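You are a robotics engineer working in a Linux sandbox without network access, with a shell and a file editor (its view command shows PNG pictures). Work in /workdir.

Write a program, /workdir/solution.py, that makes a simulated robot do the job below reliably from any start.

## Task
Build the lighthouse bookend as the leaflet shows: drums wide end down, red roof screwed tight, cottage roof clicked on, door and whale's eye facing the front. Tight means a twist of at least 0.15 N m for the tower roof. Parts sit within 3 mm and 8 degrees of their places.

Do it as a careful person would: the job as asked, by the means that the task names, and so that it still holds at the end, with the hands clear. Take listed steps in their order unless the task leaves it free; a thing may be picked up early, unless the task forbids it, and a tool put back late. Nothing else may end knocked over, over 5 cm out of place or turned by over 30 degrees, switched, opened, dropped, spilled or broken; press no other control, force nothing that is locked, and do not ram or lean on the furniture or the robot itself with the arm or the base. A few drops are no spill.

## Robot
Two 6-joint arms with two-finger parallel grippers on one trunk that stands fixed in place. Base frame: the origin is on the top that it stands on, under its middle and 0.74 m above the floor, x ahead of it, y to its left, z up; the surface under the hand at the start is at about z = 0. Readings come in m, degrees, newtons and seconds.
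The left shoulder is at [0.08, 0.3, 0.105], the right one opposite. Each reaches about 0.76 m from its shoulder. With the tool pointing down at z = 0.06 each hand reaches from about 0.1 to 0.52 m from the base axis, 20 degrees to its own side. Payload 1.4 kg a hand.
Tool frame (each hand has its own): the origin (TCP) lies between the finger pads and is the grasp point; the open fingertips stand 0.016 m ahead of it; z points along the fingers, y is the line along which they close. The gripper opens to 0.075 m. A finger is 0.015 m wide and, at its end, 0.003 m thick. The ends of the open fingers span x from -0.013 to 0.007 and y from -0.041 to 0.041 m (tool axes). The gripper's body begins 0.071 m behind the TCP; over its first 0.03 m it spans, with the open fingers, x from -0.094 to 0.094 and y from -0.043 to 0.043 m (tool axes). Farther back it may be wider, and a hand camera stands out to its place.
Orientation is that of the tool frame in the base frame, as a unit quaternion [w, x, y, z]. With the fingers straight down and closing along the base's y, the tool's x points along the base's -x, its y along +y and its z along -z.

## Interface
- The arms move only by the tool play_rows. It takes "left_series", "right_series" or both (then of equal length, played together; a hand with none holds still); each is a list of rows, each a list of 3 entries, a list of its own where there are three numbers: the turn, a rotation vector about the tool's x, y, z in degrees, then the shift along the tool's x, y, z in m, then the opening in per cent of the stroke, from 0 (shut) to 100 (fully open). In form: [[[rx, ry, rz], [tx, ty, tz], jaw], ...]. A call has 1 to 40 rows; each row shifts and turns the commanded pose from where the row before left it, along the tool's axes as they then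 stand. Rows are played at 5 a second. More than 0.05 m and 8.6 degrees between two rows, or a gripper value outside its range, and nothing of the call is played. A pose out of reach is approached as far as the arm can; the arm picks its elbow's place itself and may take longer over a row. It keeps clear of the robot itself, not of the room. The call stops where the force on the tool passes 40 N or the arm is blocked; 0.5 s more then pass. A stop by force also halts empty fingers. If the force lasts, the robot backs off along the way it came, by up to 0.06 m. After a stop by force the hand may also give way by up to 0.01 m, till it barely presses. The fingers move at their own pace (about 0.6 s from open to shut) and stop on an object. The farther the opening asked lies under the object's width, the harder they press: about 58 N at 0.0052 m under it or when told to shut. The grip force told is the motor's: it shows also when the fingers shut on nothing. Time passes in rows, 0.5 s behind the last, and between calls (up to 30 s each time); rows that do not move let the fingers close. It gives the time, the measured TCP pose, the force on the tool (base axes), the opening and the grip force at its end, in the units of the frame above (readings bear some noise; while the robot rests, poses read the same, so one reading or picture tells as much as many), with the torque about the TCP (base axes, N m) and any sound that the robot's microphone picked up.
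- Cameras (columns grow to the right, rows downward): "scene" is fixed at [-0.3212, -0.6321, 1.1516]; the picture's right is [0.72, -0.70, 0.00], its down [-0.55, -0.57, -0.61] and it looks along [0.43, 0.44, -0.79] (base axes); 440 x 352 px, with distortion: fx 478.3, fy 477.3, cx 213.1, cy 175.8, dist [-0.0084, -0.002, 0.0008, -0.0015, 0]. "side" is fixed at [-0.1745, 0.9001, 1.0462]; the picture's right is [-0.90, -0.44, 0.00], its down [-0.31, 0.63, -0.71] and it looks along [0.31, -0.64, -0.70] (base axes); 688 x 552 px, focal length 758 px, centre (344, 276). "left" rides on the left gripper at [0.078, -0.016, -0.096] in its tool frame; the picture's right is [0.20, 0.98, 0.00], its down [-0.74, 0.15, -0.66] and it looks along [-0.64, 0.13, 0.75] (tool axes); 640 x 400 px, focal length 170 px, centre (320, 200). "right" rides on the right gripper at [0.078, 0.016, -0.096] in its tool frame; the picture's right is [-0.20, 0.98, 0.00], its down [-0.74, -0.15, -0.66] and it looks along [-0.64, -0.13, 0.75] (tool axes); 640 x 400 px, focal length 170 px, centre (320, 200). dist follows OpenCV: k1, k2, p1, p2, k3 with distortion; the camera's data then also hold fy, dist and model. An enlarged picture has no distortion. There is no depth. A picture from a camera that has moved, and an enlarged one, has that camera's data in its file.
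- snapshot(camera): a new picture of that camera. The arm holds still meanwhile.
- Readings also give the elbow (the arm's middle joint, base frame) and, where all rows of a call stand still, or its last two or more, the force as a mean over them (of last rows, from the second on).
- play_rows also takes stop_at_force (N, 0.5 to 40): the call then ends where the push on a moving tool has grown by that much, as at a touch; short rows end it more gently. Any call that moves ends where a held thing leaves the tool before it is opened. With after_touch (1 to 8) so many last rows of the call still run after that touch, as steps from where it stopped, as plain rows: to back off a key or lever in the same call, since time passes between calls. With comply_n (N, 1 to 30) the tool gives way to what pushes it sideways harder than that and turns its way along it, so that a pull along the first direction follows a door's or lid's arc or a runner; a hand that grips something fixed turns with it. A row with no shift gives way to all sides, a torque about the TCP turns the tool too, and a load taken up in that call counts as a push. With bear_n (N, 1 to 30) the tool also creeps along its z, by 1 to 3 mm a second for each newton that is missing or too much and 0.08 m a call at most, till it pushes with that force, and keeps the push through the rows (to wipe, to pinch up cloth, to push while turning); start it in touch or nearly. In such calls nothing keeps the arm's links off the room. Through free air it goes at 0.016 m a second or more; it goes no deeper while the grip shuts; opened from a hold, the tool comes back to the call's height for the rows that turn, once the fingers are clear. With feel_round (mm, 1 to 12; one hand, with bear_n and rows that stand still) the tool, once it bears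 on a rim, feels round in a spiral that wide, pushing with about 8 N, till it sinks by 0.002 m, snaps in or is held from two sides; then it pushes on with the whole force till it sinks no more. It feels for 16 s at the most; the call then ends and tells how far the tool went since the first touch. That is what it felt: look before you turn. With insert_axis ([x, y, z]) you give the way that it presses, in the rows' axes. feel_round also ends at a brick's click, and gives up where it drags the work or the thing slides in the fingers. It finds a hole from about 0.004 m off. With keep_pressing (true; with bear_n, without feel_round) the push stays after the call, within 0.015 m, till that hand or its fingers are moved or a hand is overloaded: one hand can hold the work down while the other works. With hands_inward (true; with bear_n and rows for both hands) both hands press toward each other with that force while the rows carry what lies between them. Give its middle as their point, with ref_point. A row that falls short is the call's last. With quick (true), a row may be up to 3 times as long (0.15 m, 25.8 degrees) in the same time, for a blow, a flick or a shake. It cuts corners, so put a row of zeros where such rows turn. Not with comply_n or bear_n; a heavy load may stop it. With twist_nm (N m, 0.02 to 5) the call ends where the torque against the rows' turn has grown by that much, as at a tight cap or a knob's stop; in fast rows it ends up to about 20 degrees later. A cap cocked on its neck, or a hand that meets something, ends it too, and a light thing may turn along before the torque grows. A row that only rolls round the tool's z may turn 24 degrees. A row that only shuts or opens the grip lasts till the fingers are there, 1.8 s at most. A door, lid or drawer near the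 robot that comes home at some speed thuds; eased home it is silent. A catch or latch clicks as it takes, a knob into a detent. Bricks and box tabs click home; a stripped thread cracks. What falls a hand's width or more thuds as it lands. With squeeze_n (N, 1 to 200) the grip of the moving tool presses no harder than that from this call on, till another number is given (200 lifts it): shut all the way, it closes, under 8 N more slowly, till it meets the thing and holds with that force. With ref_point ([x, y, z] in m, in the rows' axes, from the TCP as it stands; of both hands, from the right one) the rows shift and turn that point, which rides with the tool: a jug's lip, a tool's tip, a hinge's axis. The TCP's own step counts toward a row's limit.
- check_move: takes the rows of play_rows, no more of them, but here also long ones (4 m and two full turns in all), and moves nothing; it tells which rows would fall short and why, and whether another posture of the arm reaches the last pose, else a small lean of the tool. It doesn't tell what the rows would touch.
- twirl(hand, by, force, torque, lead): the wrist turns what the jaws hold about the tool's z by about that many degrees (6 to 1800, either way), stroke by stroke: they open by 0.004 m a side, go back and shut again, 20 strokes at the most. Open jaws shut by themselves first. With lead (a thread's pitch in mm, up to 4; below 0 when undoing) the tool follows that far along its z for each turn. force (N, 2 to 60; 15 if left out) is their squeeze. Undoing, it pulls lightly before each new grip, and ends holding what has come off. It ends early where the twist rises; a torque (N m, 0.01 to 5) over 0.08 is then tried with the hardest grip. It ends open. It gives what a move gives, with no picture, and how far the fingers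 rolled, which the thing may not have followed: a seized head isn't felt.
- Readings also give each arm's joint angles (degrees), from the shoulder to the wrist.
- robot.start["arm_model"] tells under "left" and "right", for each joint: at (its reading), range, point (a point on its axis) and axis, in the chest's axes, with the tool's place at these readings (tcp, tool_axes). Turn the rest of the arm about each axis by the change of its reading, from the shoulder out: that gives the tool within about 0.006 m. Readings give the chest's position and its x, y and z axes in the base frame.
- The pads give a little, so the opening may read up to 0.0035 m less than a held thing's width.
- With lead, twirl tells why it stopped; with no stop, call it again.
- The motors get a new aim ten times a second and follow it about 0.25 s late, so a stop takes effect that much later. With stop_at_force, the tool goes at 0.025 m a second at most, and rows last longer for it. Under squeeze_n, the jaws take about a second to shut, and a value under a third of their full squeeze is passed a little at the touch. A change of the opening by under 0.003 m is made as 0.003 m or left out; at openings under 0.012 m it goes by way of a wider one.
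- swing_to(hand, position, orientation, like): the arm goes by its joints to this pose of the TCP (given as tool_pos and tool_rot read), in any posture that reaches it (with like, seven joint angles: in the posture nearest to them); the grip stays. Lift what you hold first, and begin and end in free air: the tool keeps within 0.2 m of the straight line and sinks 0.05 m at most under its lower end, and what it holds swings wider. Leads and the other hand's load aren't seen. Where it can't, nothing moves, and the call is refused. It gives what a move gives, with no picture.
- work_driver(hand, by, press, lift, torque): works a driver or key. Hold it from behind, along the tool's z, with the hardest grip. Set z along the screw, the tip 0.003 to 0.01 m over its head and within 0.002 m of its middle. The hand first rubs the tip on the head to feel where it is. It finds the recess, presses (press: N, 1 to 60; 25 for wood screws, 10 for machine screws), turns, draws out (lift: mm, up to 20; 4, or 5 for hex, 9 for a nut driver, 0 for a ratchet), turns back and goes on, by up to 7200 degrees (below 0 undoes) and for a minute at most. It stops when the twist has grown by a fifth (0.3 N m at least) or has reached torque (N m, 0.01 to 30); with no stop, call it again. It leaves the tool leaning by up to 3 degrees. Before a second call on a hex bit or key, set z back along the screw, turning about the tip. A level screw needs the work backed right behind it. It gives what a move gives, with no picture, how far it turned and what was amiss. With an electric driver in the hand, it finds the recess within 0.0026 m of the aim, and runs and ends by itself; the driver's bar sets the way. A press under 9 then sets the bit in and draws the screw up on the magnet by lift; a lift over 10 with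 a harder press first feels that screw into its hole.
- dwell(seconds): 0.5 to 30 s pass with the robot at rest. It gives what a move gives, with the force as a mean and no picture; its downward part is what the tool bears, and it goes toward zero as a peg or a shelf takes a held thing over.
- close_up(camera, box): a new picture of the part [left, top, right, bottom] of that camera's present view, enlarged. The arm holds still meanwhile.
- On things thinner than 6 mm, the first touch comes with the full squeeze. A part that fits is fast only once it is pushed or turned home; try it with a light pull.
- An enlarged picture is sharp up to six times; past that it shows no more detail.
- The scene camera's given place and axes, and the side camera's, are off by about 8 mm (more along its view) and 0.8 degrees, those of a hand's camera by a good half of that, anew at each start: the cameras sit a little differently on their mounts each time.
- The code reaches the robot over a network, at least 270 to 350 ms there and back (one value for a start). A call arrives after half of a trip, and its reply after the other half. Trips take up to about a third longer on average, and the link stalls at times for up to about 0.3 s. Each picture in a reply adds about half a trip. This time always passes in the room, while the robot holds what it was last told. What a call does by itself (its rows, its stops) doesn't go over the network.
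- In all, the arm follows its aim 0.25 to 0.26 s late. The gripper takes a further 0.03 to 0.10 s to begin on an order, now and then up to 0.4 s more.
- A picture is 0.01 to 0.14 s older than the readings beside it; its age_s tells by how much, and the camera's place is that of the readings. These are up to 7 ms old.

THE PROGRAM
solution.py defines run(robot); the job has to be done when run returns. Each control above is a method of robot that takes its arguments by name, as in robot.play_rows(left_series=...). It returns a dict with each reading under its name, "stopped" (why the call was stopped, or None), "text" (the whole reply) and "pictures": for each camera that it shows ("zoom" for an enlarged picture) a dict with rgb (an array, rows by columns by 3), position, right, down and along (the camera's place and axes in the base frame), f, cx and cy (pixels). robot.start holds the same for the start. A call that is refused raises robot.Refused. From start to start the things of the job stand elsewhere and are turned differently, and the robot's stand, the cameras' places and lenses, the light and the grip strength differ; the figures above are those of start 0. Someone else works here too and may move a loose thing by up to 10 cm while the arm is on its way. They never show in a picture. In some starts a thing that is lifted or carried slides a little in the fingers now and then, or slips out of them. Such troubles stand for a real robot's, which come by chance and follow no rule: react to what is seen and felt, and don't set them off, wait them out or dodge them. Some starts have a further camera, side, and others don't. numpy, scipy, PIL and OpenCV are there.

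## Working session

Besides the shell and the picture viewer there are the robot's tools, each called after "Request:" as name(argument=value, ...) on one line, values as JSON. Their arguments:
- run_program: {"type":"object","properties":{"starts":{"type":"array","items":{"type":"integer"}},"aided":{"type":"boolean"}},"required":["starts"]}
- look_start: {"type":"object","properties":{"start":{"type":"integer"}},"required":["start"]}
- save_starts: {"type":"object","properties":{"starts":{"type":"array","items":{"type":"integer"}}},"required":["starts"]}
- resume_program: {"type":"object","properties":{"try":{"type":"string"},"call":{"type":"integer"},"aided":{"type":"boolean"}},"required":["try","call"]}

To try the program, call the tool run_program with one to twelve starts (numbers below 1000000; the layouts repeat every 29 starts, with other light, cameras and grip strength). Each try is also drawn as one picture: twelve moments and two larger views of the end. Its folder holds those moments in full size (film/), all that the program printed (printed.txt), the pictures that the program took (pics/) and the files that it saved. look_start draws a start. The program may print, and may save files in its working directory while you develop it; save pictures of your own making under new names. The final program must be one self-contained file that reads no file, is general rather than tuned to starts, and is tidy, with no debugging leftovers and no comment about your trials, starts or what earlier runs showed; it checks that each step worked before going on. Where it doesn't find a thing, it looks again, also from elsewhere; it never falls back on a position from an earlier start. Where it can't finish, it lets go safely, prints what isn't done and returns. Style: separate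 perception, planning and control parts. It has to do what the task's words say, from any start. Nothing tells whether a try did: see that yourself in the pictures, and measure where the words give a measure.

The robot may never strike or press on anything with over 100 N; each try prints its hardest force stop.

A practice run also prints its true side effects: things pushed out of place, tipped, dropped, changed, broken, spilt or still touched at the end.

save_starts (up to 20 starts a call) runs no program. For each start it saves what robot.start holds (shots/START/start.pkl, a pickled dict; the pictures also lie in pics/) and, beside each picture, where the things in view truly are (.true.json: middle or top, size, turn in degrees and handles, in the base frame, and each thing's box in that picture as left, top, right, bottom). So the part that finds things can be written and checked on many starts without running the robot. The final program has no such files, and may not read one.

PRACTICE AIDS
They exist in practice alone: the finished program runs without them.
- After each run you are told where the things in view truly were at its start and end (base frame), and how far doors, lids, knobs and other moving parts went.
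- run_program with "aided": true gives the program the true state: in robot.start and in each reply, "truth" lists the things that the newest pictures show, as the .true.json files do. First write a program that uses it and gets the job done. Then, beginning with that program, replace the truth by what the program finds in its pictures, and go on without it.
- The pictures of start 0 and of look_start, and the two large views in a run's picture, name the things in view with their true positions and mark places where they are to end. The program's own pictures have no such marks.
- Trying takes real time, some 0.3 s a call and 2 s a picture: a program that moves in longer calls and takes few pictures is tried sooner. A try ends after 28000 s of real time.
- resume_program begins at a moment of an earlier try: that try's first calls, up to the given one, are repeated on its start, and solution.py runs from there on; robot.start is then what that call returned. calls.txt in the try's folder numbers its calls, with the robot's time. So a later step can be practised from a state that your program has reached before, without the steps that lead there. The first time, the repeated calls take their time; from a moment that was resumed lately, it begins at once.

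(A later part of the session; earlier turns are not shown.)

```bash
cd /workdir && cat src/vis.py src/calib.py
```

```text
from shapes import *
from scipy.ndimage import gaussian_filter1d

# Each material's shade in light and in shadow, and its spread: log red/green and log blue/green against the table's,
# and log brightness.
SHADES = {
    'table': [(0.0, 0.0, 5.35), (0.03, -0.10, 4.3), (0.03, 0.045, 0.25)],
    'tray': [(-0.2, 0.105, 5.25), (-0.19, 0.06, 4.2), (0.035, 0.04, 0.25)],
    'wood': [(0.115, -0.03, 5.35), (0.2, -0.38, 4.15), (0.035, 0.08, 0.25)],
    'sea': [(-0.42, 0.45, 5.15), (-0.5, 0.38, 4.1), (0.09, 0.055, 0.3)],
    'red': [(0.7, 0.12, 4.8), (1.1, -0.2, 3.9), (0.22, 0.22, 0.4)],
    'white': [(-0.05, 0.24, 5.6), (-0.03, 0.15, 4.75), (0.03, 0.045, 0.18)],
    'grey': [(-0.09, 0.31, 5.0), (-0.05, 0.17, 4.05), (0.035, 0.045, 0.2)],
    'black': [(-0.05, 0.33, 3.9), (0.03, -0.3, 3.4), (0.08, 0.11, 0.32)],
    'yellow': [(0.14, -0.7, 4.9), (0.17, -1.7, 4.2), (0.07, 0.2, 0.35)],
    'teal': [(-0.55, 0.27, 5.1), (-1.6, 0.26, 4.2), (0.15, 0.055, 0.45)],
    'navy': [(-0.4, 0.62, 4.3), (-1.2, 0.88, 4.2), (0.15, 0.11, 0.4)],
    'green': [(-0.7, -0.3, 4.4), (-1.2, -0.65, 4.1), (0.25, 0.2, 0.4)]}
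SHADE_LOW, SHADE_STEP, SHADE_BINS = np.array([-1.8, -1.9, 3.0]), np.array([0.02, 0.02, 0.1]), np.array([165, 150, 28])


def shade(rgb):
    x = np.log(rgb + 15)
    return np.stack([x[..., 0] - x[..., 1], x[..., 2] - x[..., 1], x.mean(-1)], -1)


@lru_cache(maxsize=None)
def likeness_table():
    """How like each material each shade is, from 0 to 255."""
    grid = (np.indices(SHADE_BINS).reshape(3, -1).T * SHADE_STEP + SHADE_LOW).astype(np.float32)
    distance = np.zeros((len(MATERIALS), len(grid)), np.float32)
    for name, (light, shadow, spread) in SHADES.items():
        offset, run = (grid - light) / spread, np.subtract(shadow, light) / spread
        distance[MAT[name]] = np.square(offset - np.clip(offset @ run / (run @ run), 0, 1)[:, None] * run).sum(1)
    nearest = np.minimum(distance[1:-1].min(0), 5)
    return (255 * np.exp(-np.maximum(distance - nearest, 0) / 6)).astype(np.uint8)


def table_tint(rgb):
    """The table's hue in this camera: the one that, with a tray's beside it, covers most of the picture."""
    hue = shade(cv2.blur(rgb, (3, 3)))[::2, ::2, :2].reshape(-1, 2)
    counts = np.histogram2d(*hue.T, bins=100, range=[(-0.505, 0.495), (-0.805, 0.195)])[0]
    counts = np.sqrt(cv2.GaussianBlur(counts, (0, 0), 1.2))
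    score = (counts * (0.2 * counts.max() + np.roll(counts, (20, -10), (0, 1))))[42:73, 32:72]
    i, j = np.unravel_index(score.argmax(), score.shape)
    return np.array([-0.08 + 0.01 * i, -0.48 + 0.01 * j, 0.0])


class Picture:
    def __init__(self, rgb, f, centre, tint):
        self.rgb, self.f, self.c, self.tint = np.ascontiguousarray(rgb, np.float32), f, np.asarray(centre, float), tint
        self.size = np.array(rgb.shape[1::-1])

    def project(self, X):
        return X[..., :2] / np.maximum(X[..., 2:], 1e-4) * self.f + self.c

    def rays(self, uv):
        return unit(np.concatenate([(uv - self.c) / self.f, np.ones(uv.shape[:-1] + (1,))], -1))

    def inside(self, uv, border=0):
        return ((uv >= border) & (uv <= self.size - 1 - border)).all(-1)

    def sample(self, uv):
        flat = np.clip(uv, -1e4, 1e4).astype(np.float32).reshape(-1, 1, 2)
        out = [cv2.remap(self.rgb, part[..., 0], part[..., 1], cv2.INTER_LINEAR, borderMode=cv2.BORDER_REPLICATE)
               for part in np.split(flat, np.arange(30000, len(flat), 30000)) if len(part)]
        return (np.concatenate(out) if out else np.zeros(0)).reshape(uv.shape[:-1] + (3,))

    def shades(self, rgb):
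        bins = np.clip(np.rint((shade(rgb) - self.tint - SHADE_LOW) / SHADE_STEP), 0, SHADE_BINS - 1).astype(int)
        return np.ravel_multi_index(np.moveaxis(bins, -1, 0), SHADE_BINS)

    def likeness(self, uv, *materials):
        """How like any one of the materials the picture is at these places, from 0 to 1."""
        shades = self.shades((self.sample(uv - 0.5) + self.sample(uv + 0.5)) / 2)
        return np.max([likeness_table()[m, shades] for m in materials], 0) / 255

    def piece(self, corner, size, scale):
        """A part of the picture at a smaller scale."""
        smooth = cv2.GaussianBlur(self.rgb, (0, 0), 0.45 / scale)
        warp = np.array([[scale, 0, -corner[0] * scale], [0, scale, -corner[1] * scale]])
        rgb = cv2.warpAffine(smooth, warp, tuple(np.ceil(size * scale).astype(int).tolist()), borderMode=cv2.BORDER_REPLICATE)
        return Picture(rgb, self.f * scale, (self.c - corner) * scale, self.tint)

    def cover(self, things, grow=1):
        """Where these shapes, posed in the camera, lie in the picture."""
        mask = np.zeros(self.rgb.shape[:2], np.uint8)
        for shape, T in things:
            for solid in shape.solids:
                seen = apply(T, solid.points)
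                if seen[:, 2].max() > 0.01:
                    seen[:, 2] = np.maximum(seen[:, 2], 0.01)
                    cv2.fillConvexPoly(mask, cv2.convexHull(np.rint(self.project(seen)).astype(np.int32)), 1)
        return cv2.dilate(mask, np.ones((2 * grow + 1, 2 * grow + 1))) > 0

    def open_at(self, uv, cover):
        at = np.clip(np.rint(uv), 0, self.size - 1).astype(int)
        return self.inside(uv) & ~cover[at[..., 1], at[..., 0]]


def across(normal):
    return normal @ np.array([[0.0, 1], [-1, 0]])


def outline(shape, T, picture, others=(), count=400, spacing=3.0):
    """Points on the shape's visible edges: place, pixel, normal in the picture and the materials on both sides."""
    E, eye = shape.edges, inv(T)[:3, 3]
    view = unit(eye - E[:, :3])
    first, second = (view * E[:, 6:9]).sum(1), (view * E[:, 9:12]).sum(1)
    shown = np.where(E[:, 12] > 0, np.maximum(first, second) > 0.02, (first > 0) != (second > 0))
    E, owner = E[shown], shape.owner[shown]
    cuts = np.ceil(np.linalg.norm(E[:, 3:6] - E[:, :3], axis=1) / 0.004).astype(int)
    edge = np.repeat(np.arange(len(E)), cuts)
    step = (E[edge, 3:6] - E[edge, :3]) / cuts[edge, None]
    start = E[edge, :3] + step * (np.arange(len(edge)) - np.repeat(np.cumsum(cuts) - cuts, cuts))[:, None]
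    a, b = apply(T, start), apply(T, start + step)
    ua, ub = picture.project(a), picture.project(b)
    length = np.linalg.norm(ub - ua, axis=1) * (a[:, 2] > 0.01) * (b[:, 2] > 0.01) * picture.inside((ua + ub) / 2, 3)
    run = np.cumsum(length)
    total = run[-1] if len(run) else 0.0
    at = np.arange(0.5, total, max(spacing, total / count))
    k = np.searchsorted(run, at)
    X = start[k] + step[k] * (1 - (run[k] - at) / length[k])[:, None]
    seen = apply(T, X)
    uv, far = picture.project(seen), np.linalg.norm(seen, axis=1)
    normal = across(unit(ub[k] - ua[k]))
    keep = picture.inside(uv, 3) & (shape.cast(T, unit(seen), owner[edge[k]])[0] > far - 0.0004)
    sides, faces, depths = [], [], []
    for sign in (-1, 1):
        rays = picture.rays(uv + sign * 2.0 * normal)
        depth, material, face = shape.cast(T, rays)
        if others:
            behind, stuff = cast_all(others, rays)
            material = np.where(behind < depth, stuff, material)
            keep &= cast_all(others, picture.rays(uv + sign * 4.0 * normal))[0] > far - 0.002
        sides.append(material)
        faces.append(face)
        depths.append(np.minimum(depth, 9.0))
    same = (sides[0] == sides[1]) & ((faces[0] * faces[1]).sum(1) > 0.9) & (np.abs(depths[0] - depths[1]) < 0.004)
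    keep &= ~same & (np.minimum(*depths) < 9.0)
    return X[keep], uv[keep], normal[keep], np.stack(sides, 1)[keep]


def interior(shape, T, picture, others=(), count=18):
    """A grid of pixels on the shape's visible, painted faces, and the material at each."""
    corners = np.clip(picture.project(apply(T, shape.points)), 0, picture.size - 1)
    uv = np.stack(np.meshgrid(*np.linspace(corners.min(0), corners.max(0), count).T), -1).reshape(-1, 2)
    depth, material, _ = shape.cast(T, picture.rays(uv))
    keep = (depth < cast_all(others, picture.rays(uv))[0]) & (material != MAT['plain'])
    return uv[keep], material[keep]


def colour_agreement(shape, T, picture, others=()):
    uv, material = interior(shape, T, picture, others)
    return float(np.mean(likeness_table()[material, picture.shades(picture.sample(uv))]) / 255) if len(uv) else 0.0


def edge_mark(slope, brightness):
    contrast = slope / (brightness + 25)
    return contrast ** 2 / (contrast ** 2 + 0.03 ** 2)


def edge_maps(picture):
    """How well an edge is marked at each pixel, for eight bearings of its normal."""
    gx, gy = (cv2.Sobel(picture.rgb, cv2.CV_32F, *d) / 16 for d in ((1, 0), (0, 1)))
    return np.array([edge_mark(np.linalg.norm(gx * np.cos(a) + gy * np.sin(a), axis=2), picture.rgb.max(2))
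                     for a in np.arange(8) * np.pi / 8])


def bearing(normal):
    return np.rint(np.arctan2(normal[:, 1], normal[:, 0]) / np.pi * 8).astype(int) % 8


def find_edges(picture, uv, normal, sides, reach):
    """Offset of the likeliest edge along each normal, how well it is marked, and that with its colours weighed in."""
    step, reach = max(0.5, np.median(reach) / 24), reach[:, None]
    n = int(np.ceil(reach.max() / step)) + int(np.ceil(3.0 / step)) + 2
    t = np.arange(-n, n + 1) * step
    line = uv[:, None] + t[None, :, None] * normal[:, None]
    colour = sum(picture.sample(line + k * across(normal)[:, None]) for k in (-1.2, 0, 1.2)) / 3
    slope = np.linalg.norm(gaussian_filter1d(colour, max(0.9 / step, 0.8), axis=1, order=1), axis=2) / step
    smooth = gaussian_filter1d(colour, 1.0 / step, axis=1)
    peak = (slope >= np.roll(slope, 1, 1)) & (slope > np.roll(slope, -1, 1)) & (np.abs(t) <= reach) & picture.inside(line, 1)
    mark = edge_mark(slope, smooth.max(2)) * peak
    weight, shades, gap = mark.copy(), picture.shades(smooth), max(1, int(round(2.5 / step)))
    for own, other, shift in ((sides[:, :1], sides[:, 1:], gap), (sides[:, 1:], sides[:, :1], -gap)):
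        beside = np.roll(shades, shift, 1)
        weight *= np.where(own == MAT['any'], 1 - 0.6 / 255 * likeness_table()[other, beside] * (other != MAT['plain']),
                           0.15 + 0.85 / 255 * likeness_table()[own, beside])
    best = (weight * np.exp(-(t / reach) ** 2)).argmax(1).clip(1, 2 * n - 1)
    row = np.arange(len(uv))
    before, here, after = (slope[row, best + k] for k in (-1, 0, 1))
    shift = 0.5 * (before - after) / np.minimum(before - 2 * here + after, -1e-6)
    return t[best] + shift.clip(-0.5, 0.5) * step, mark[row, best], weight[row, best]


def spread(*sigmas):
    return np.diag(np.square(sigmas))


class Fit:
    """A shape's pose in the camera, what the edges tell of it, and how well edges and colours agree (0 to 1)."""

    def __init__(self, T, information=np.zeros((6, 6)), found=0.0, colour=0.0, count=0):
        self.T, self.information, self.found, self.colour, self.count = T, information, found, colour, count
        self.sure = True
        self.quality = found * min(1.0, colour / 0.7) * min(1.0, count / 40)
        self.match = found * min(1.0, colour / 0.35) * min(1.0, count / 40)


def fit_shape(shape, T0, covariance, pictures, reach, others=(), start=None, finish=0.0):
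    """Moves the shape from T0 (known with this covariance) onto the edges within `reach` metres of it."""
    prior, T, fine = np.linalg.inv(covariance), T0 if start is None else start, 0
    while fine < 2 and reach >= finish:
        marks = []
        for picture in pictures:
            X, uv, normal, sides = outline(shape, T, picture, others, count=300)
            if len(X) > 5:
                depth = apply(T, X)[:, 2]
                pixels = np.clip(reach * picture.f / np.maximum(depth, 0.4 * np.median(depth)), 2.5, 70)
                offset, mark, weight = find_edges(picture, uv, normal, sides, pixels)
                marks.append((picture, X, normal, uv + offset[:, None] * normal, mark, weight, pixels))
        if not marks:
            return Fit(T)
        for shrink in (1.0, 0.6, 0.4, 0.25, 0.2, 0.2):
            information, pull, hits = np.zeros((6, 6)), np.zeros(6), []
            for picture, X, normal, goal, mark, weight, pixels in marks:
                seen = apply(T, X)
                miss = ((goal - picture.project(seen)) * normal).sum(1)
                gain = normal * picture.f / seen[:, 2:]
                gain = np.column_stack([gain, -(gain * seen[:, :2]).sum(1) / seen[:, 2]]) @ T[:3, :3]
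                J = np.hstack([np.cross(X, gain), gain])
                grain = np.maximum(1.0, 0.0002 * picture.f / seen[:, 2])
                scale = np.maximum(0.6 * grain, pixels * shrink * 0.5)
                w = weight / (1 + (miss / scale) ** 2) ** 2 / (np.maximum(grain, scale) ** 2 * max(1.0, len(X) / 100))
                information += J.T @ (J * w[:, None])
                pull += J.T @ (w * miss)
                hits.append((np.abs(miss) < 1.2 * grain) & (mark > 0.25))
            T = nudge(T, np.linalg.solve(information + prior, pull - prior @ twist(inv(T0) @ T)))
        fine += max(np.median(m[-1]) for m in marks) <= 2.5
        reach *= 0.5
    hits = np.concatenate(hits)
    return Fit(T, information, float(hits.mean()), colour_agreement(shape, T, marks[0][0], others), len(hits))


def slide(T, point, picture, shift, normal):
    """The pose moved square to `normal` so that its `point` shifts by so many pixels."""
    seen = apply(T, point)
    ray = picture.rays(picture.project(seen) + shift)
    return pose(T[:3, :3], T[:3, 3] + ray * np.clip((seen @ normal) / (ray @ normal), 0.02, 1.5) - seen)


def search(shape, poses, picture, reach, normal, others=()):
    """Slides each pose by up to `reach` metres to where edges and colours match best. Gives them best first."""
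    middle = (shape.points.min(0) + shape.points.max(0)) / 2
    seen = np.vstack([apply(T, shape.points) for T in poses])
    corners = np.clip(picture.project(seen), -0.3 * picture.size, 1.3 * picture.size)
    pixels = reach * picture.f / max(np.median(seen[:, 2]), 0.05)
    scale = min(1.0, 70 / max(np.ptp(corners, axis=0).max(), pixels, 1.0))
    n = int(np.ceil(pixels * scale))
    corner = corners.min(0) - (n + 6) / scale
    small = picture.piece(corner, np.ptp(corners, axis=0) + 2 * (n + 6) / scale, scale)
    grid = np.stack(np.meshgrid(*map(np.arange, small.size)), -1)
    hidden = small.cover(others) | ~picture.inside(grid / scale + corner)
    shades = small.shades(small.rgb)
    paints = sorted({solid.material for solid in shape.solids} - {MAT['plain']})
    colours = {m: np.where(hidden, 0.4, likeness_table()[m, shades] / 255) for m in paints}
    own = np.max(list(colours.values()), 0)
    edges = np.where(hidden, 0.3, edge_maps(small))

    def mean(maps, uv):
        at = np.clip(np.rint(uv), n, small.size - n - 1).astype(int)
        return sum(m[v - n:v + n + 1, u - n:u + n + 1] for m, (u, v) in zip(maps, at)) / max(len(at), 1)

    results, offsets = [], np.arange(-n, n + 1)
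    for T in poses:
        _, uv, facing, sides = outline(shape, T, small, count=90, spacing=1.5)
        inner, material = interior(shape, T, small, count=12)
        if len(uv) < 8 or len(inner) < 4:
            continue
        outer = np.vstack([(uv + sign * 3 * facing)[sides[:, k] == MAT['any']] for k, sign in enumerate((-1, 1))])
        score = (mean([colours[m] for m in material], inner) + mean([edges[b] for b in bearing(facing)], uv)
                 - 0.4 * mean([own] * len(outer), outer) - 0.03 * (offsets[:, None] ** 2 + offsets ** 2) / n ** 2)
        v, u = np.unravel_index(score.argmax(), score.shape)
        results.append((score[v, u], slide(T, middle, small, np.array([u - n, v - n]), normal)))
    return [T for _, T in sorted(results, key=lambda result: -result[0])]


def comb(shape, poses, shifts, picture, others=()):
    """Shifts each pose by that one of `shifts` (in the camera) which puts most of its outline on edges. Best first."""
    small = picture.piece(np.zeros(2), picture.size, 0.6)
    edges, results = edge_maps(small), []
    for T in poses:
        X, _, facing, _ = outline(shape, T, small, others, count=160, spacing=1.5)
        if len(X) > 8:
            at = np.clip(np.rint(small.project(apply(T, X) + shifts[:, None])), 0, small.size - 1).astype(int)
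            score = edges[bearing(facing), at[..., 1], at[..., 0]].mean(1)
            results.append((score.max(), pose(None, shifts[score.argmax()]) @ T))
    return [T for _, T in sorted(results, key=lambda result: -result[0])]
from vis import *


class Calibration:
    """A Kalman filter over each arm's errors (joint offsets, a shift, the camera's mount) and the place of the base.

    The readings are true to a few millimetres in the middle of the work space, so most of the shift follows from the offsets.
    """

    OWN = {'left': slice(0, 15), 'right': slice(15, 30)}
    MIDDLE = ik('left', pose(tool_rot(0, 0), [0.34, 0.3, 0.06]))
    SLACK = spread(*[0.0055] * 3, *[0.002] * 3)

    def __init__(self, start):
        arm = [0.02, 0.02, 0.025, 0.05, 0.035, 0.04] + [0.0035] * 3 + [0.006] * 3 + [0.005] * 3
        self.state, self.covariance = np.zeros(33), spread(*arm, *arm, 1.0, 1.0, 1.0)
        self.mounts = {hand: inv(reading_of(start, hand)) @ camera_of(start['pictures'][hand]) for hand in HANDS}

    def errors(self, hand, state=None):
        offsets, shift, mount = np.split((self.state if state is None else state)[self.OWN[hand]], [6, 9])
        return offsets, shift + (fk(hand, self.MIDDLE) - fk(hand, self.MIDDLE + offsets))[:3, 3], mount

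    def posture(self, hand, reading, state=None):
        """The true posture in which the tool's pose reads so."""
        offsets, shift, _ = self.errors(hand, state)
        return ik(hand, moved(reading, shift)) + offsets

    def readings(self, hand, postures):
        """What the tool's pose reads in these true postures."""
        offsets, shift, _ = self.errors(hand)
        return [moved(fk(hand, q - offsets), -shift) for q in postures]

    def mount(self, hand, state=None):
        return nudge(self.mounts[hand], self.errors(hand, state)[2])

    def camera(self, hand, reading, state=None):
        return fk(hand, self.posture(hand, reading, state)) @ self.mount(hand, state)

    def base(self, state=None):
        x, y, yaw = (self.state if state is None else state)[30:]
        return upright(x, y, 0.0, yaw)

    def put_base(self, T):
        """Forgets the base's place, and takes it to be roughly this."""
        self.state[30:] = T[0, 3], T[1, 3], yaw_of(T)
        self.covariance[30:], self.covariance[:, 30:] = 0.0, 0.0
        self.covariance[30:, 30:] = spread(0.1, 0.1, 0.8)

    def slope(self, predict, state):
        here = inv(predict(state))
        return np.array([twist(here @ predict(state + 1e-5 * e)) / 1e-5 for e in np.eye(len(state))]).T

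    def doubt(self, hand, reading):
        """Covariance of the camera's pose, in its own axes."""
        H = self.slope(lambda state: self.camera(hand, reading, state), self.state)
        return H @ self.covariance @ H.T + self.SLACK

    def absorb(self, predict, fit, slack):
        """Takes in one fitted pose, unless it is at odds with the rest. Tells whether it did."""
        carry = adjoint(inv(fit.T))
        noise = np.linalg.inv(fit.information / 4 + np.eye(6)) + carry @ slack @ carry.T
        state = self.state
        for _ in range(3):
            H = self.slope(predict, state)
            surprise = twist(inv(predict(state)) @ fit.T) + H @ (state - self.state)
            weight = np.linalg.inv(H @ self.covariance @ H.T + noise)
            gain = self.covariance @ H.T @ weight
            state = self.state + gain @ surprise
        if surprise @ weight @ surprise > 45:
            return False
        self.state, self.covariance = state, self.covariance - gain @ H @ self.covariance
        self.covariance = (self.covariance + self.covariance.T) / 2
        return True

    def see_base(self, hand, reading, fit):
        return self.absorb(lambda state: inv(self.camera(hand, reading, state)) @ self.base(state), fit, self.SLACK)

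    def see_fingers(self, hand, fit):
        return self.absorb(lambda state: inv(self.mount(hand, state)), fit, spread(*[0.002] * 3, *[0.0007] * 3))
```

```bash
cd /workdir && cat src/scene.py
```

```text
from calib import *
from log import *  # DEV
from scipy.ndimage import binary_fill_holes, binary_opening, distance_transform_edt, label

CELL = 0.005
GROUND = np.stack(np.meshgrid(np.arange(-0.02, 0.7, CELL), np.arange(-0.66, 0.86, CELL), indexing='ij'), -1)


def at_height(xy, z):
    return np.concatenate([xy, np.broadcast_to(z, xy.shape[:-1])[..., None]], -1)


def best_fit(fits):
    return max(fits, key=lambda fit: fit.quality, default=Fit(np.eye(4)))


def merit_of(fit):
    """How much a sighting is worth: near ones count for more, and ones that tell which way round the part is."""
    return fit.quality - 0.6 * np.linalg.norm(fit.T[:3, 3]) - 0.3 * (not fit.sure)


def polish(fit_from, starts, shift, turn, enough=0.85):
    """The best fit from these starts and, failing a good one, from poses round the best."""
    best = Fit(starts[0]) if starts else Fit(np.eye(4))
    for T in starts:
        if best.quality < enough:
            best = best_fit([best, fit_from(T)])
    centre = best.T
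    for k, angle in enumerate(np.array([0, 4, 2, 6, 1, 5, 3, 7]) * np.pi / 4):
        if shift and 0.25 < best.quality < enough:
            start = centre @ upright(shift * np.cos(angle), shift * np.sin(angle), 0, turn * (k % 3 - 1))
            best = best_fit([best, fit_from(start)])
    return best


def door_side(T, picture, others):
    """The cottage's pose or that pose turned half round, whichever has the door where the picture shows it.

    Gives None where the picture shows neither long wall well enough to tell."""
    facing = T if inv(T)[1, 3] < 0 else T @ pose(rot_z(np.pi))
    marks = apply(facing, [(x, -0.016, z) for x in (-0.013, -0.002, 0.002, 0.013) for z in (0.013, 0.017)])
    uv = picture.project(marks)
    shown = picture.inside(uv) & (cast_all(others, unit(marks))[0] > np.linalg.norm(marks, axis=1))
    if shown.sum() < 4 or unit(marks.mean(0)) @ facing[:3, 1] < 0.17:
        return None
    white = picture.likeness(uv[shown], MAT['white']).mean()
    return facing if white < 0.3 else facing @ pose(rot_z(np.pi)) if white > 0.6 else None


class View:
    """What one hand's camera shows while the arm rests: the whole picture, and close-ups on demand."""

    def __init__(self, robot, hand, gap, scene):
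        self.robot, self.hand, self.scene = robot, hand, scene
        self.fingers, self.base = finger_shape(round(gap / MM)), None
        data = robot.snapshot(camera=hand)['pictures'][hand]
        if hand not in scene.tints:
            scene.tints[hand] = table_tint(data['rgb'][:240, :, :3].astype(np.float32))
        self.wide = self.picture(data)
        self.reading = camera_of(data) @ inv(scene.calibration.mounts[hand])
        record(self, gap)  # DEV

    def picture(self, data):
        return Picture(data['rgb'][..., :3], data['f'], [data['cx'] - 0.5, data['cy'] - 0.5], self.scene.tints[self.hand])

    @property
    def camera(self):
        return self.scene.calibration.camera(self.hand, self.reading)

    @property
    def tool(self):
        """The tool's pose in the camera."""
        return inv(self.scene.calibration.mount(self.hand))

    def shows(self, T, point, border=6):
        seen = apply(T, point)
        return bool(seen[2] > 0.03 and self.wide.inside(self.wide.project(seen), border))

    def zoom(self, seen, margin):
        """A close-up of these points (in the camera's axes) with a margin in metres round them."""
        uv = np.clip(self.wide.project(seen), 0, self.wide.size)
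        span = np.ptp(uv, axis=0) + 2 * margin * self.wide.f / max(np.median(seen[:, 2]), 0.05)
        size = np.rint(self.wide.size * np.clip((span / self.wide.size).max(), 1 / 6, 1))
        self.last = self.wide  # DEV
        if size[0] > 0.75 * self.wide.size[0]:
            return self.wide
        corner = np.clip(np.rint((uv.min(0) + uv.max(0) - size) / 2), 0, self.wide.size - size)
        box = [int(v) for v in (*corner, *(corner + size))]
        picture = self.picture(self.robot.close_up(camera=self.hand, box=box)['pictures']['zoom'])
        self.last = picture  # DEV
        return picture

    def own(self, but=()):
        """The fingers and what they hold, posed in the camera."""
        part, grasp = self.scene.held.get(self.hand, (None, None))
        return [(self.fingers, self.tool)] + ([(part.shape, self.tool @ grasp)] if part and part not in but else [])

    def others(self, but=(), near=None):
        """The fingers and the known things, posed in the camera; with `near`, only parts that lie close to that place."""
        back, things = inv(self.camera), self.own(but)
        for part, T in self.scene.poses.items():
            if part not in but and (near is None or part is BASE or np.linalg.norm(T[:2, 3] - near[:2]) < 0.1):
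                things.append((part.shape, back @ T))
        return things


class Ground:
    """Which cells of the table top were seen bare, and which showed something that is no part of the kit."""

    def __init__(self):
        self.votes = np.zeros((3, *GROUND.shape[:2]))

    def see(self, view):
        seen = apply(inv(view.camera), at_height(GROUND, 0.004))
        uv, far = view.wide.project(seen), np.linalg.norm(seen, axis=2)
        shown = view.wide.open_at(uv, view.wide.cover(view.others(), grow=3)) & (seen[..., 2] > 0.03)
        table, tray = (view.wide.likeness(uv[shown], MAT[name]) for name in ('table', 'tray'))
        self.votes[:, shown] += np.array([table, tray, 1 - np.maximum(table, tray)]) * (0.2 / far[shown]) ** 5

    def share(self, *kinds):
        return self.votes[list(kinds)].sum(0) / (self.votes.sum(0) + 1e-4)

    def trays(self):
        """The cells of the trays' floors, also under what stands on them."""
        floors, count = label(binary_opening(self.share(1) > 0.5, iterations=2))
        mask = np.zeros(floors.shape, np.uint8)
        for k in range(1, count + 1):
            cells = np.argwhere(floors == k)[:, ::-1]
            if len(cells) * CELL ** 2 > 0.03:
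                corners = cv2.boxPoints(cv2.minAreaRect(cells.astype(np.float32)))
                cv2.fillConvexPoly(mask, np.rint(corners).astype(np.int32), 1)
        return mask > 0

    def rims(self):
        """The cells just round the trays' floors."""
        outside = CELL * distance_transform_edt(~self.trays())
        return (outside > 0) & (outside < 0.008)

    def heights(self):
        """A guess at the height of the other things: narrow ones are low, wide ones rise like the leaflet."""
        taken = self.share(2) > 0.55
        depth = CELL * distance_transform_edt(binary_fill_holes(binary_opening(taken, iterations=4)) | taken)
        return np.where(taken | self.rims() | (depth > 0), np.clip(2.0 * (depth - 0.012) * (GROUND[..., 0] > 0.12), 0.014, 0.27), 0.0)

    def room(self):
        """For each cell, how far the bare, level ground reaches round it, and its height."""
        bare = (self.share(0, 1) > 0.5) & ~self.rims()
        return CELL * distance_transform_edt(bare), TRAY_FLOOR * self.trays()


class Scene:
    """What is known of the table top, and the ways of finding it out."""

    def __init__(self, start):
        self.calibration = Calibration(start)
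        self.ground = Ground()
        self.tints = {}
        self.poses = {}
        self.merit = {}
        self.sightings = {}
        self.unsure = set()
        self.calibrated = set()
        self.held = {}
        self.seated = []

    def set_base(self, T):
        self.poses[BASE] = T
        for part in self.seated:
            self.poses[part] = T @ part.seat

    def set_seated(self, part):
        self.seated.append(part)
        self.set_base(self.poses[BASE])

    def calibrate_fingers(self, view):
        """Finds where the camera sits on the hand from the fingers in its picture."""
        picture = view.zoom(apply(view.tool, [[0.006, -0.05, 0.016], [0.006, 0.05, 0.016], [0.006, 0, -0.035]]), 0.012)
        ahead = np.array([0, 0, 1.0])
        poses = [pose(None, ahead * d) @ view.tool for d in (-0.01, -0.005, 0, 0.005, 0.01)]
        fit = best_fit(fit_shape(view.fingers, view.tool, spread(*[0.004] * 3, *[0.006] * 3), [picture], 0.005, start=T)
                       for T in search(view.fingers, poses, picture, 0.016, ahead)[:3])
        return fit.found > 0.6 and self.calibration.see_fingers(view.hand, fit)

    def candidates(self, part, view, cover):
        """Places on the table at which the picture has the part's colour with bare ground round it, best first."""
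        picture, back, level = view.wide, inv(view.camera), 0.003 + (DECK if part is BASE else part.height / 2)
        places = at_height(GROUND[::1 + (part is BASE), ::1 + (part is BASE)].reshape(-1, 2), level)
        seen = apply(back, places)
        uv = picture.project(seen)
        keep = picture.open_at(uv, cover) & (seen[:, 2] > 0.03) & (np.linalg.norm(seen, axis=1) < 0.75)
        places = places[keep][picture.likeness(uv[keep], *part.colours) > 0.5]
        away = places - view.camera[:3, 3]
        circle = at_height(np.array([(np.cos(a), np.sin(a)) for a in np.arange(12) * np.pi / 6]), 0.0)
        inner, outer = {BASE: (0.035, 0.14), WHALE: (0.01, 0.05)}.get(part, (0.5 * part.radius, 1.3 * part.radius + 0.003))
        lean = at_height(away[:, :2] / -away[:, 2:] * min(part.height, 0.03) / 2, 0.0)
        stretch = (at_height(unit(away[:, :2]), 0.0) @ circle.T)[..., None] * lean[:, None]
        shares = []
        for ring, materials in ((places[:, None] + inner * circle, part.colours),
                                (places[:, None] + outer * circle + stretch, [MAT['table'], MAT['tray']])):
            uv = picture.project(apply(back, ring))
            shares.append(np.where(picture.open_at(uv, cover), picture.likeness(uv, *materials), 0.45).mean(1))
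        score, found = shares[0] ** 2 * (0.2 + 0.8 * shares[1]), []
        score[shares[1] < 0.58 * (part is WHALE)] = 0
        while len(found) < 3 and len(score) and score.max() > 0.3:
            found.append(places[score.argmax()])
            score[np.linalg.norm(places - found[-1], axis=1) < 1.2 * part.radius] = 0
        return found

    def fit_base(self, view, poses, reach, detail):
        """The best fit of the base, with what is built on it, within `reach` of these poses (in the camera)."""
        shape, rodless = built_shape(tuple(self.seated)), built_shape(tuple(self.seated), rod=False)
        others, doubt = view.others(but=[BASE, *self.seated]), self.calibration.doubt(view.hand, view.reading)
        if reach > 0.02:
            poses = search(shape, poses, view.wide, reach, inv(view.camera)[:3, 2], view.own())[:3]
        pictures = [view.zoom(apply(T, BASE.shape.points), 0.02) for T in poses[:1]]

        def fit_from(T):
            carry = adjoint(inv(T))
            covariance = carry @ doubt @ carry.T + spread(0, 0, 6 * reach, reach, reach, 0)
            rough = fit_shape(rodless, T, covariance, pictures, min(reach, 0.016), others, finish=0.003).T
            return fit_shape(shape, T, covariance, pictures + detail, 0.003, others, start=rough)

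        return polish(fit_from, poses, 0.009, 0.0, 0.78)

    def find_base(self, view, detail=()):
        """Looks for the base near its last place and, failing that, all over the picture. `detail` are close-ups."""
        back, calibration = inv(view.camera), self.calibration
        fit = Fit(np.eye(4))
        if BASE in self.poses:
            for reach in (0.008, 0.04):
                if fit.quality < 0.7:
                    fit = best_fit([fit, self.fit_base(view, [back @ self.poses[BASE]], reach, list(detail))])
        if fit.quality < 0.7:
            for place in self.candidates(BASE, view, view.wide.cover(view.own()))[:2]:
                poses = [back @ upright(*place[:2], 0, yaw) for yaw in np.arange(30) * np.pi / 15]
                fit = best_fit([fit, self.fit_base(view, poses, 0.07, [])])
        world = view.camera @ fit.T
        view.basefit = fit  # DEV
        if fit.quality < 0.62 or fit.count < 80 or world[2, 2] < 0.98 or abs(world[2, 3]) > 0.06:
            return None
        if BASE not in self.poses or not calibration.see_base(view.hand, view.reading, fit):
            if fit.quality < 0.72:
                return None
            log('  base put anew', BASE in self.poses and mm(inv(self.poses[BASE]) @ world))  # DEV
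            calibration.put_base(world)
            calibration.see_base(view.hand, view.reading, fit)
        sighting(view, BASE, fit)  # DEV
        self.calibrated.add(view.hand)
        view.base = fit.T
        self.set_base(calibration.base())
        for part in self.sightings:
            self.poses[part] = self.place_of(part)
        return fit

    def fit_part(self, part, view, place, reach, yaws=None):
        """Fits a part that stands upright within `reach` of a place."""
        back, others = inv(view.camera), view.others(but=[part], near=place)
        if yaws is None or not part.turns:
            yaws = np.arange(24 // part.turns if part.turns else 1) * np.pi / 12
        poses = [back @ upright(*place, a) for a in yaws]
        picture = view.zoom(apply(poses[0], part.shape.points), reach + 0.005 * bool(part.turns))
        covariance = spread(0.03, 0.03, 0.3 if part.turns else 0.001, 0.02, 0.02, 0.015)

        def fit_from(T):
            fit = fit_shape(part.shape, T, covariance, [picture], 0.005, others)
            world = view.camera @ fit.T
            standing = abs(world[2, 3] - 0.006) < 0.02 and world[2, 2] > 0.98
            return fit if standing else Fit(T)

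        shapes = [part.shape, WHALE_IN_STAND] if part is WHALE else [part.shape]
        starts = [T for shape in shapes for T in search(shape, poses, picture, reach, back[:3, 2], others)[:3]]
        near = np.linalg.norm(poses[0][:3, 3]) < 0.25
        fit = polish(fit_from, starts, 0.005 * near, 0.12 * bool(part.turns))
        if part is COTTAGE and fit.quality:
            turned = door_side(fit.T, picture, others)
            fit = fit_shape(part.shape, fit.T if turned is None else turned, covariance, [picture], 0.001, others)
            fit.sure = turned is not None
        keep('look ' + part.name, picture, [(part.shape, fit.T), (view.fingers, view.tool)]) if near else 0  # DEV
        return fit

    def note(self, part, view, fit):
        """Takes a sighting as the part's place, in the old one's stead."""
        T, world = fit.T, view.camera @ fit.T
        sighting(view, part, fit)  # DEV
        if part in self.poses and (part.turns == 2 or not fit.sure):
            change = inv(self.poses[part]) @ world
            T = T @ pose(rot_z(np.pi)) if change[0, 0] < 0 else T
            fit.sure |= part not in self.unsure and np.linalg.norm(change[:2, 3]) < 0.03 and abs(change[0, 0]) > 0.95
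        self.unsure = self.unsure - {part} if fit.sure else self.unsure | {part}
        self.sightings[part], self.merit[part] = (view.hand, view.reading, T), merit_of(fit)
        self.poses[part] = self.place_of(part)

    def offer(self, part, view, fit):
        """Notes a sighting unless a better one is known for that part or for that spot."""
        place = (view.camera @ fit.T)[:2, 3]
        rivals = [other for other in self.sightings if other is not part and np.linalg.norm(self.poses[other][:2, 3] - place) < 0.02]
        if fit.quality >= 0.5 and all(self.merit.get(other, -1) < merit_of(fit) for other in [part, *rivals]):
            for other in rivals:
                self.forget(other)
            self.note(part, view, fit)

    def place_of(self, part):
        """Where a sighting puts the part. From afar its size tells the distance less well than the table's plane."""
        hand, reading, T = self.sightings[part]
        camera = self.calibration.camera(hand, reading)
        eye, middle = camera[:3, 3], apply(camera @ T, part.middle)
        if np.linalg.norm(T[:3, 3]) > 0.25:
            middle = eye + (middle - eye) * (eye[2] - 0.004 - part.middle[2]) / (eye[2] - middle[2])
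        return upright(*(middle - part.middle), yaw_of(camera @ T) if part.turns else 0.0)

    def forget(self, part):
        for record in (self.poses, self.merit, self.sightings):
            record.pop(part, None)

    def find_again(self, part, view, reach):
        """Looks closely for a part where it was last seen. Tells whether it is there."""
        P = self.poses[part]
        fit = self.fit_part(part, view, P[:3, 3], reach, yaw_of(P) + np.array([0, -0.25, 0.25]))
        if fit.quality < 0.75 and part.turns:
            fit = best_fit([fit, self.fit_part(part, view, P[:3, 3], reach)])
        log('  look', part.name, fit.quality, fit.sure, mm(inv(P) @ view.camera @ fit.T), tru(part.name))  # DEV
        if fit.quality > 0.6:
            self.note(part, view, fit)
        return fit.quality > 0.6

    def fit_near(self, part, view, T):
        """Fits a part that lies about at T in the camera, or has slid from there. Gives the fit and the close-up."""
        picture, others = view.zoom(apply(T, part.shape.points), 0.014), view.others(but=[part])
        covariance = spread(0.08, 0.08, 0.08 if part.turns else 0.001, 0.005, 0.005, 0.005)
        fits = [fit_shape(part.shape, T, covariance, [picture], reach, others) for reach in (0.001, 0.004)]
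        for wide in (1, 2):
            if max(fit.match for fit in fits) < (0.92 if wide == 1 else 0.55):
                steps, pinch = wide * np.arange(-12, 13), T[:3, :3].T @ view.tool[:3, 1]
                shifts = np.array([(x, 0, z) for x in steps for z in steps]) * 0.00075 @ view.tool[:3, :3].T
                poses = [T @ pose(None, part.middle) @ pose(rot(0.04 * step * pinch)) @ pose(None, -part.middle) for step in steps[5:-5]]
                fits += [fit_shape(part.shape, start, covariance, [picture], 0.001 * wide, others)
                         for start in comb(part.shape, poses, shifts, picture, others)[:4]]
        fit = max(fits, key=lambda fit: fit.match - 3 * pose_gap(T, fit.T))
        keep('near ' + part.name, picture, [(part.shape, fit.T), (view.fingers, view.tool)])  # DEV
        log('  near', part.name, fit.match, fit.colour, mm(inv(T) @ fit.T))  # DEV
        return fit, picture

    def off_seat(self, part, view):
        """How far a part that should be on its seat is off it, or None where this view doesn't show it there."""
        if view.base is None:
            self.find_base(view)
        if view.base is None or not view.shows(view.base @ part.seat, part.middle):
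            log('  SEAT not shown', part.name, view.basefit.quality)  # DEV
            return None
        seat = view.base @ part.seat
        fit, picture = self.fit_near(part, view, seat)
        turned = door_side(fit.T, picture, view.others(but=[part])) if part is COTTAGE else None
        log('  SEAT', part.name, view.basefit.quality, fit.quality, mm(inv(seat) @ fit.T), tru(part.name))  # DEV
        return inv(seat) @ (fit.T if turned is None else turned) if fit.quality > 0.55 else None

    def see_held(self, view):
        """Measures how the part lies in the fingers. Gives the close-up, or None where it doesn't show the part."""
        part, grasp = self.held[view.hand]
        fit, picture = self.fit_near(part, view, view.tool @ grasp)
        if fit.match < 0.5:
            return None
        self.held[view.hand] = (part, inv(view.tool) @ fit.T)
        return picture

    def find_parts(self, view, parts):
        """Looks for these parts all over the picture."""
        cover = view.wide.cover(view.others(but=PARTS))
        for part in parts:
            if part in self.unsure and part in self.poses and view.shows(inv(view.camera) @ self.poses[part], part.middle):
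                fit = self.fit_part(part, view, self.poses[part][:3, 3], 0.015)
                if fit.sure and fit.quality > 0.6:
                    self.note(part, view, fit)
            for place in self.candidates(part, view, cover):
                far = np.linalg.norm(place - view.camera[:3, 3])
                taken = [other for other, T in self.poses.items()
                         if np.linalg.norm(T[:2, 3] - place[:2]) < 0.02 and self.merit.get(other, 0) > 0.45]
                if not taken and self.merit.get(part, -1) < min(0.45, 0.75 - 0.6 * far):
                    reach = 0.03 if part is WHALE else 0.015
                    self.offer(part, view, self.fit_part(part, view, np.array([*place[:2], 0.004]), reach))
```

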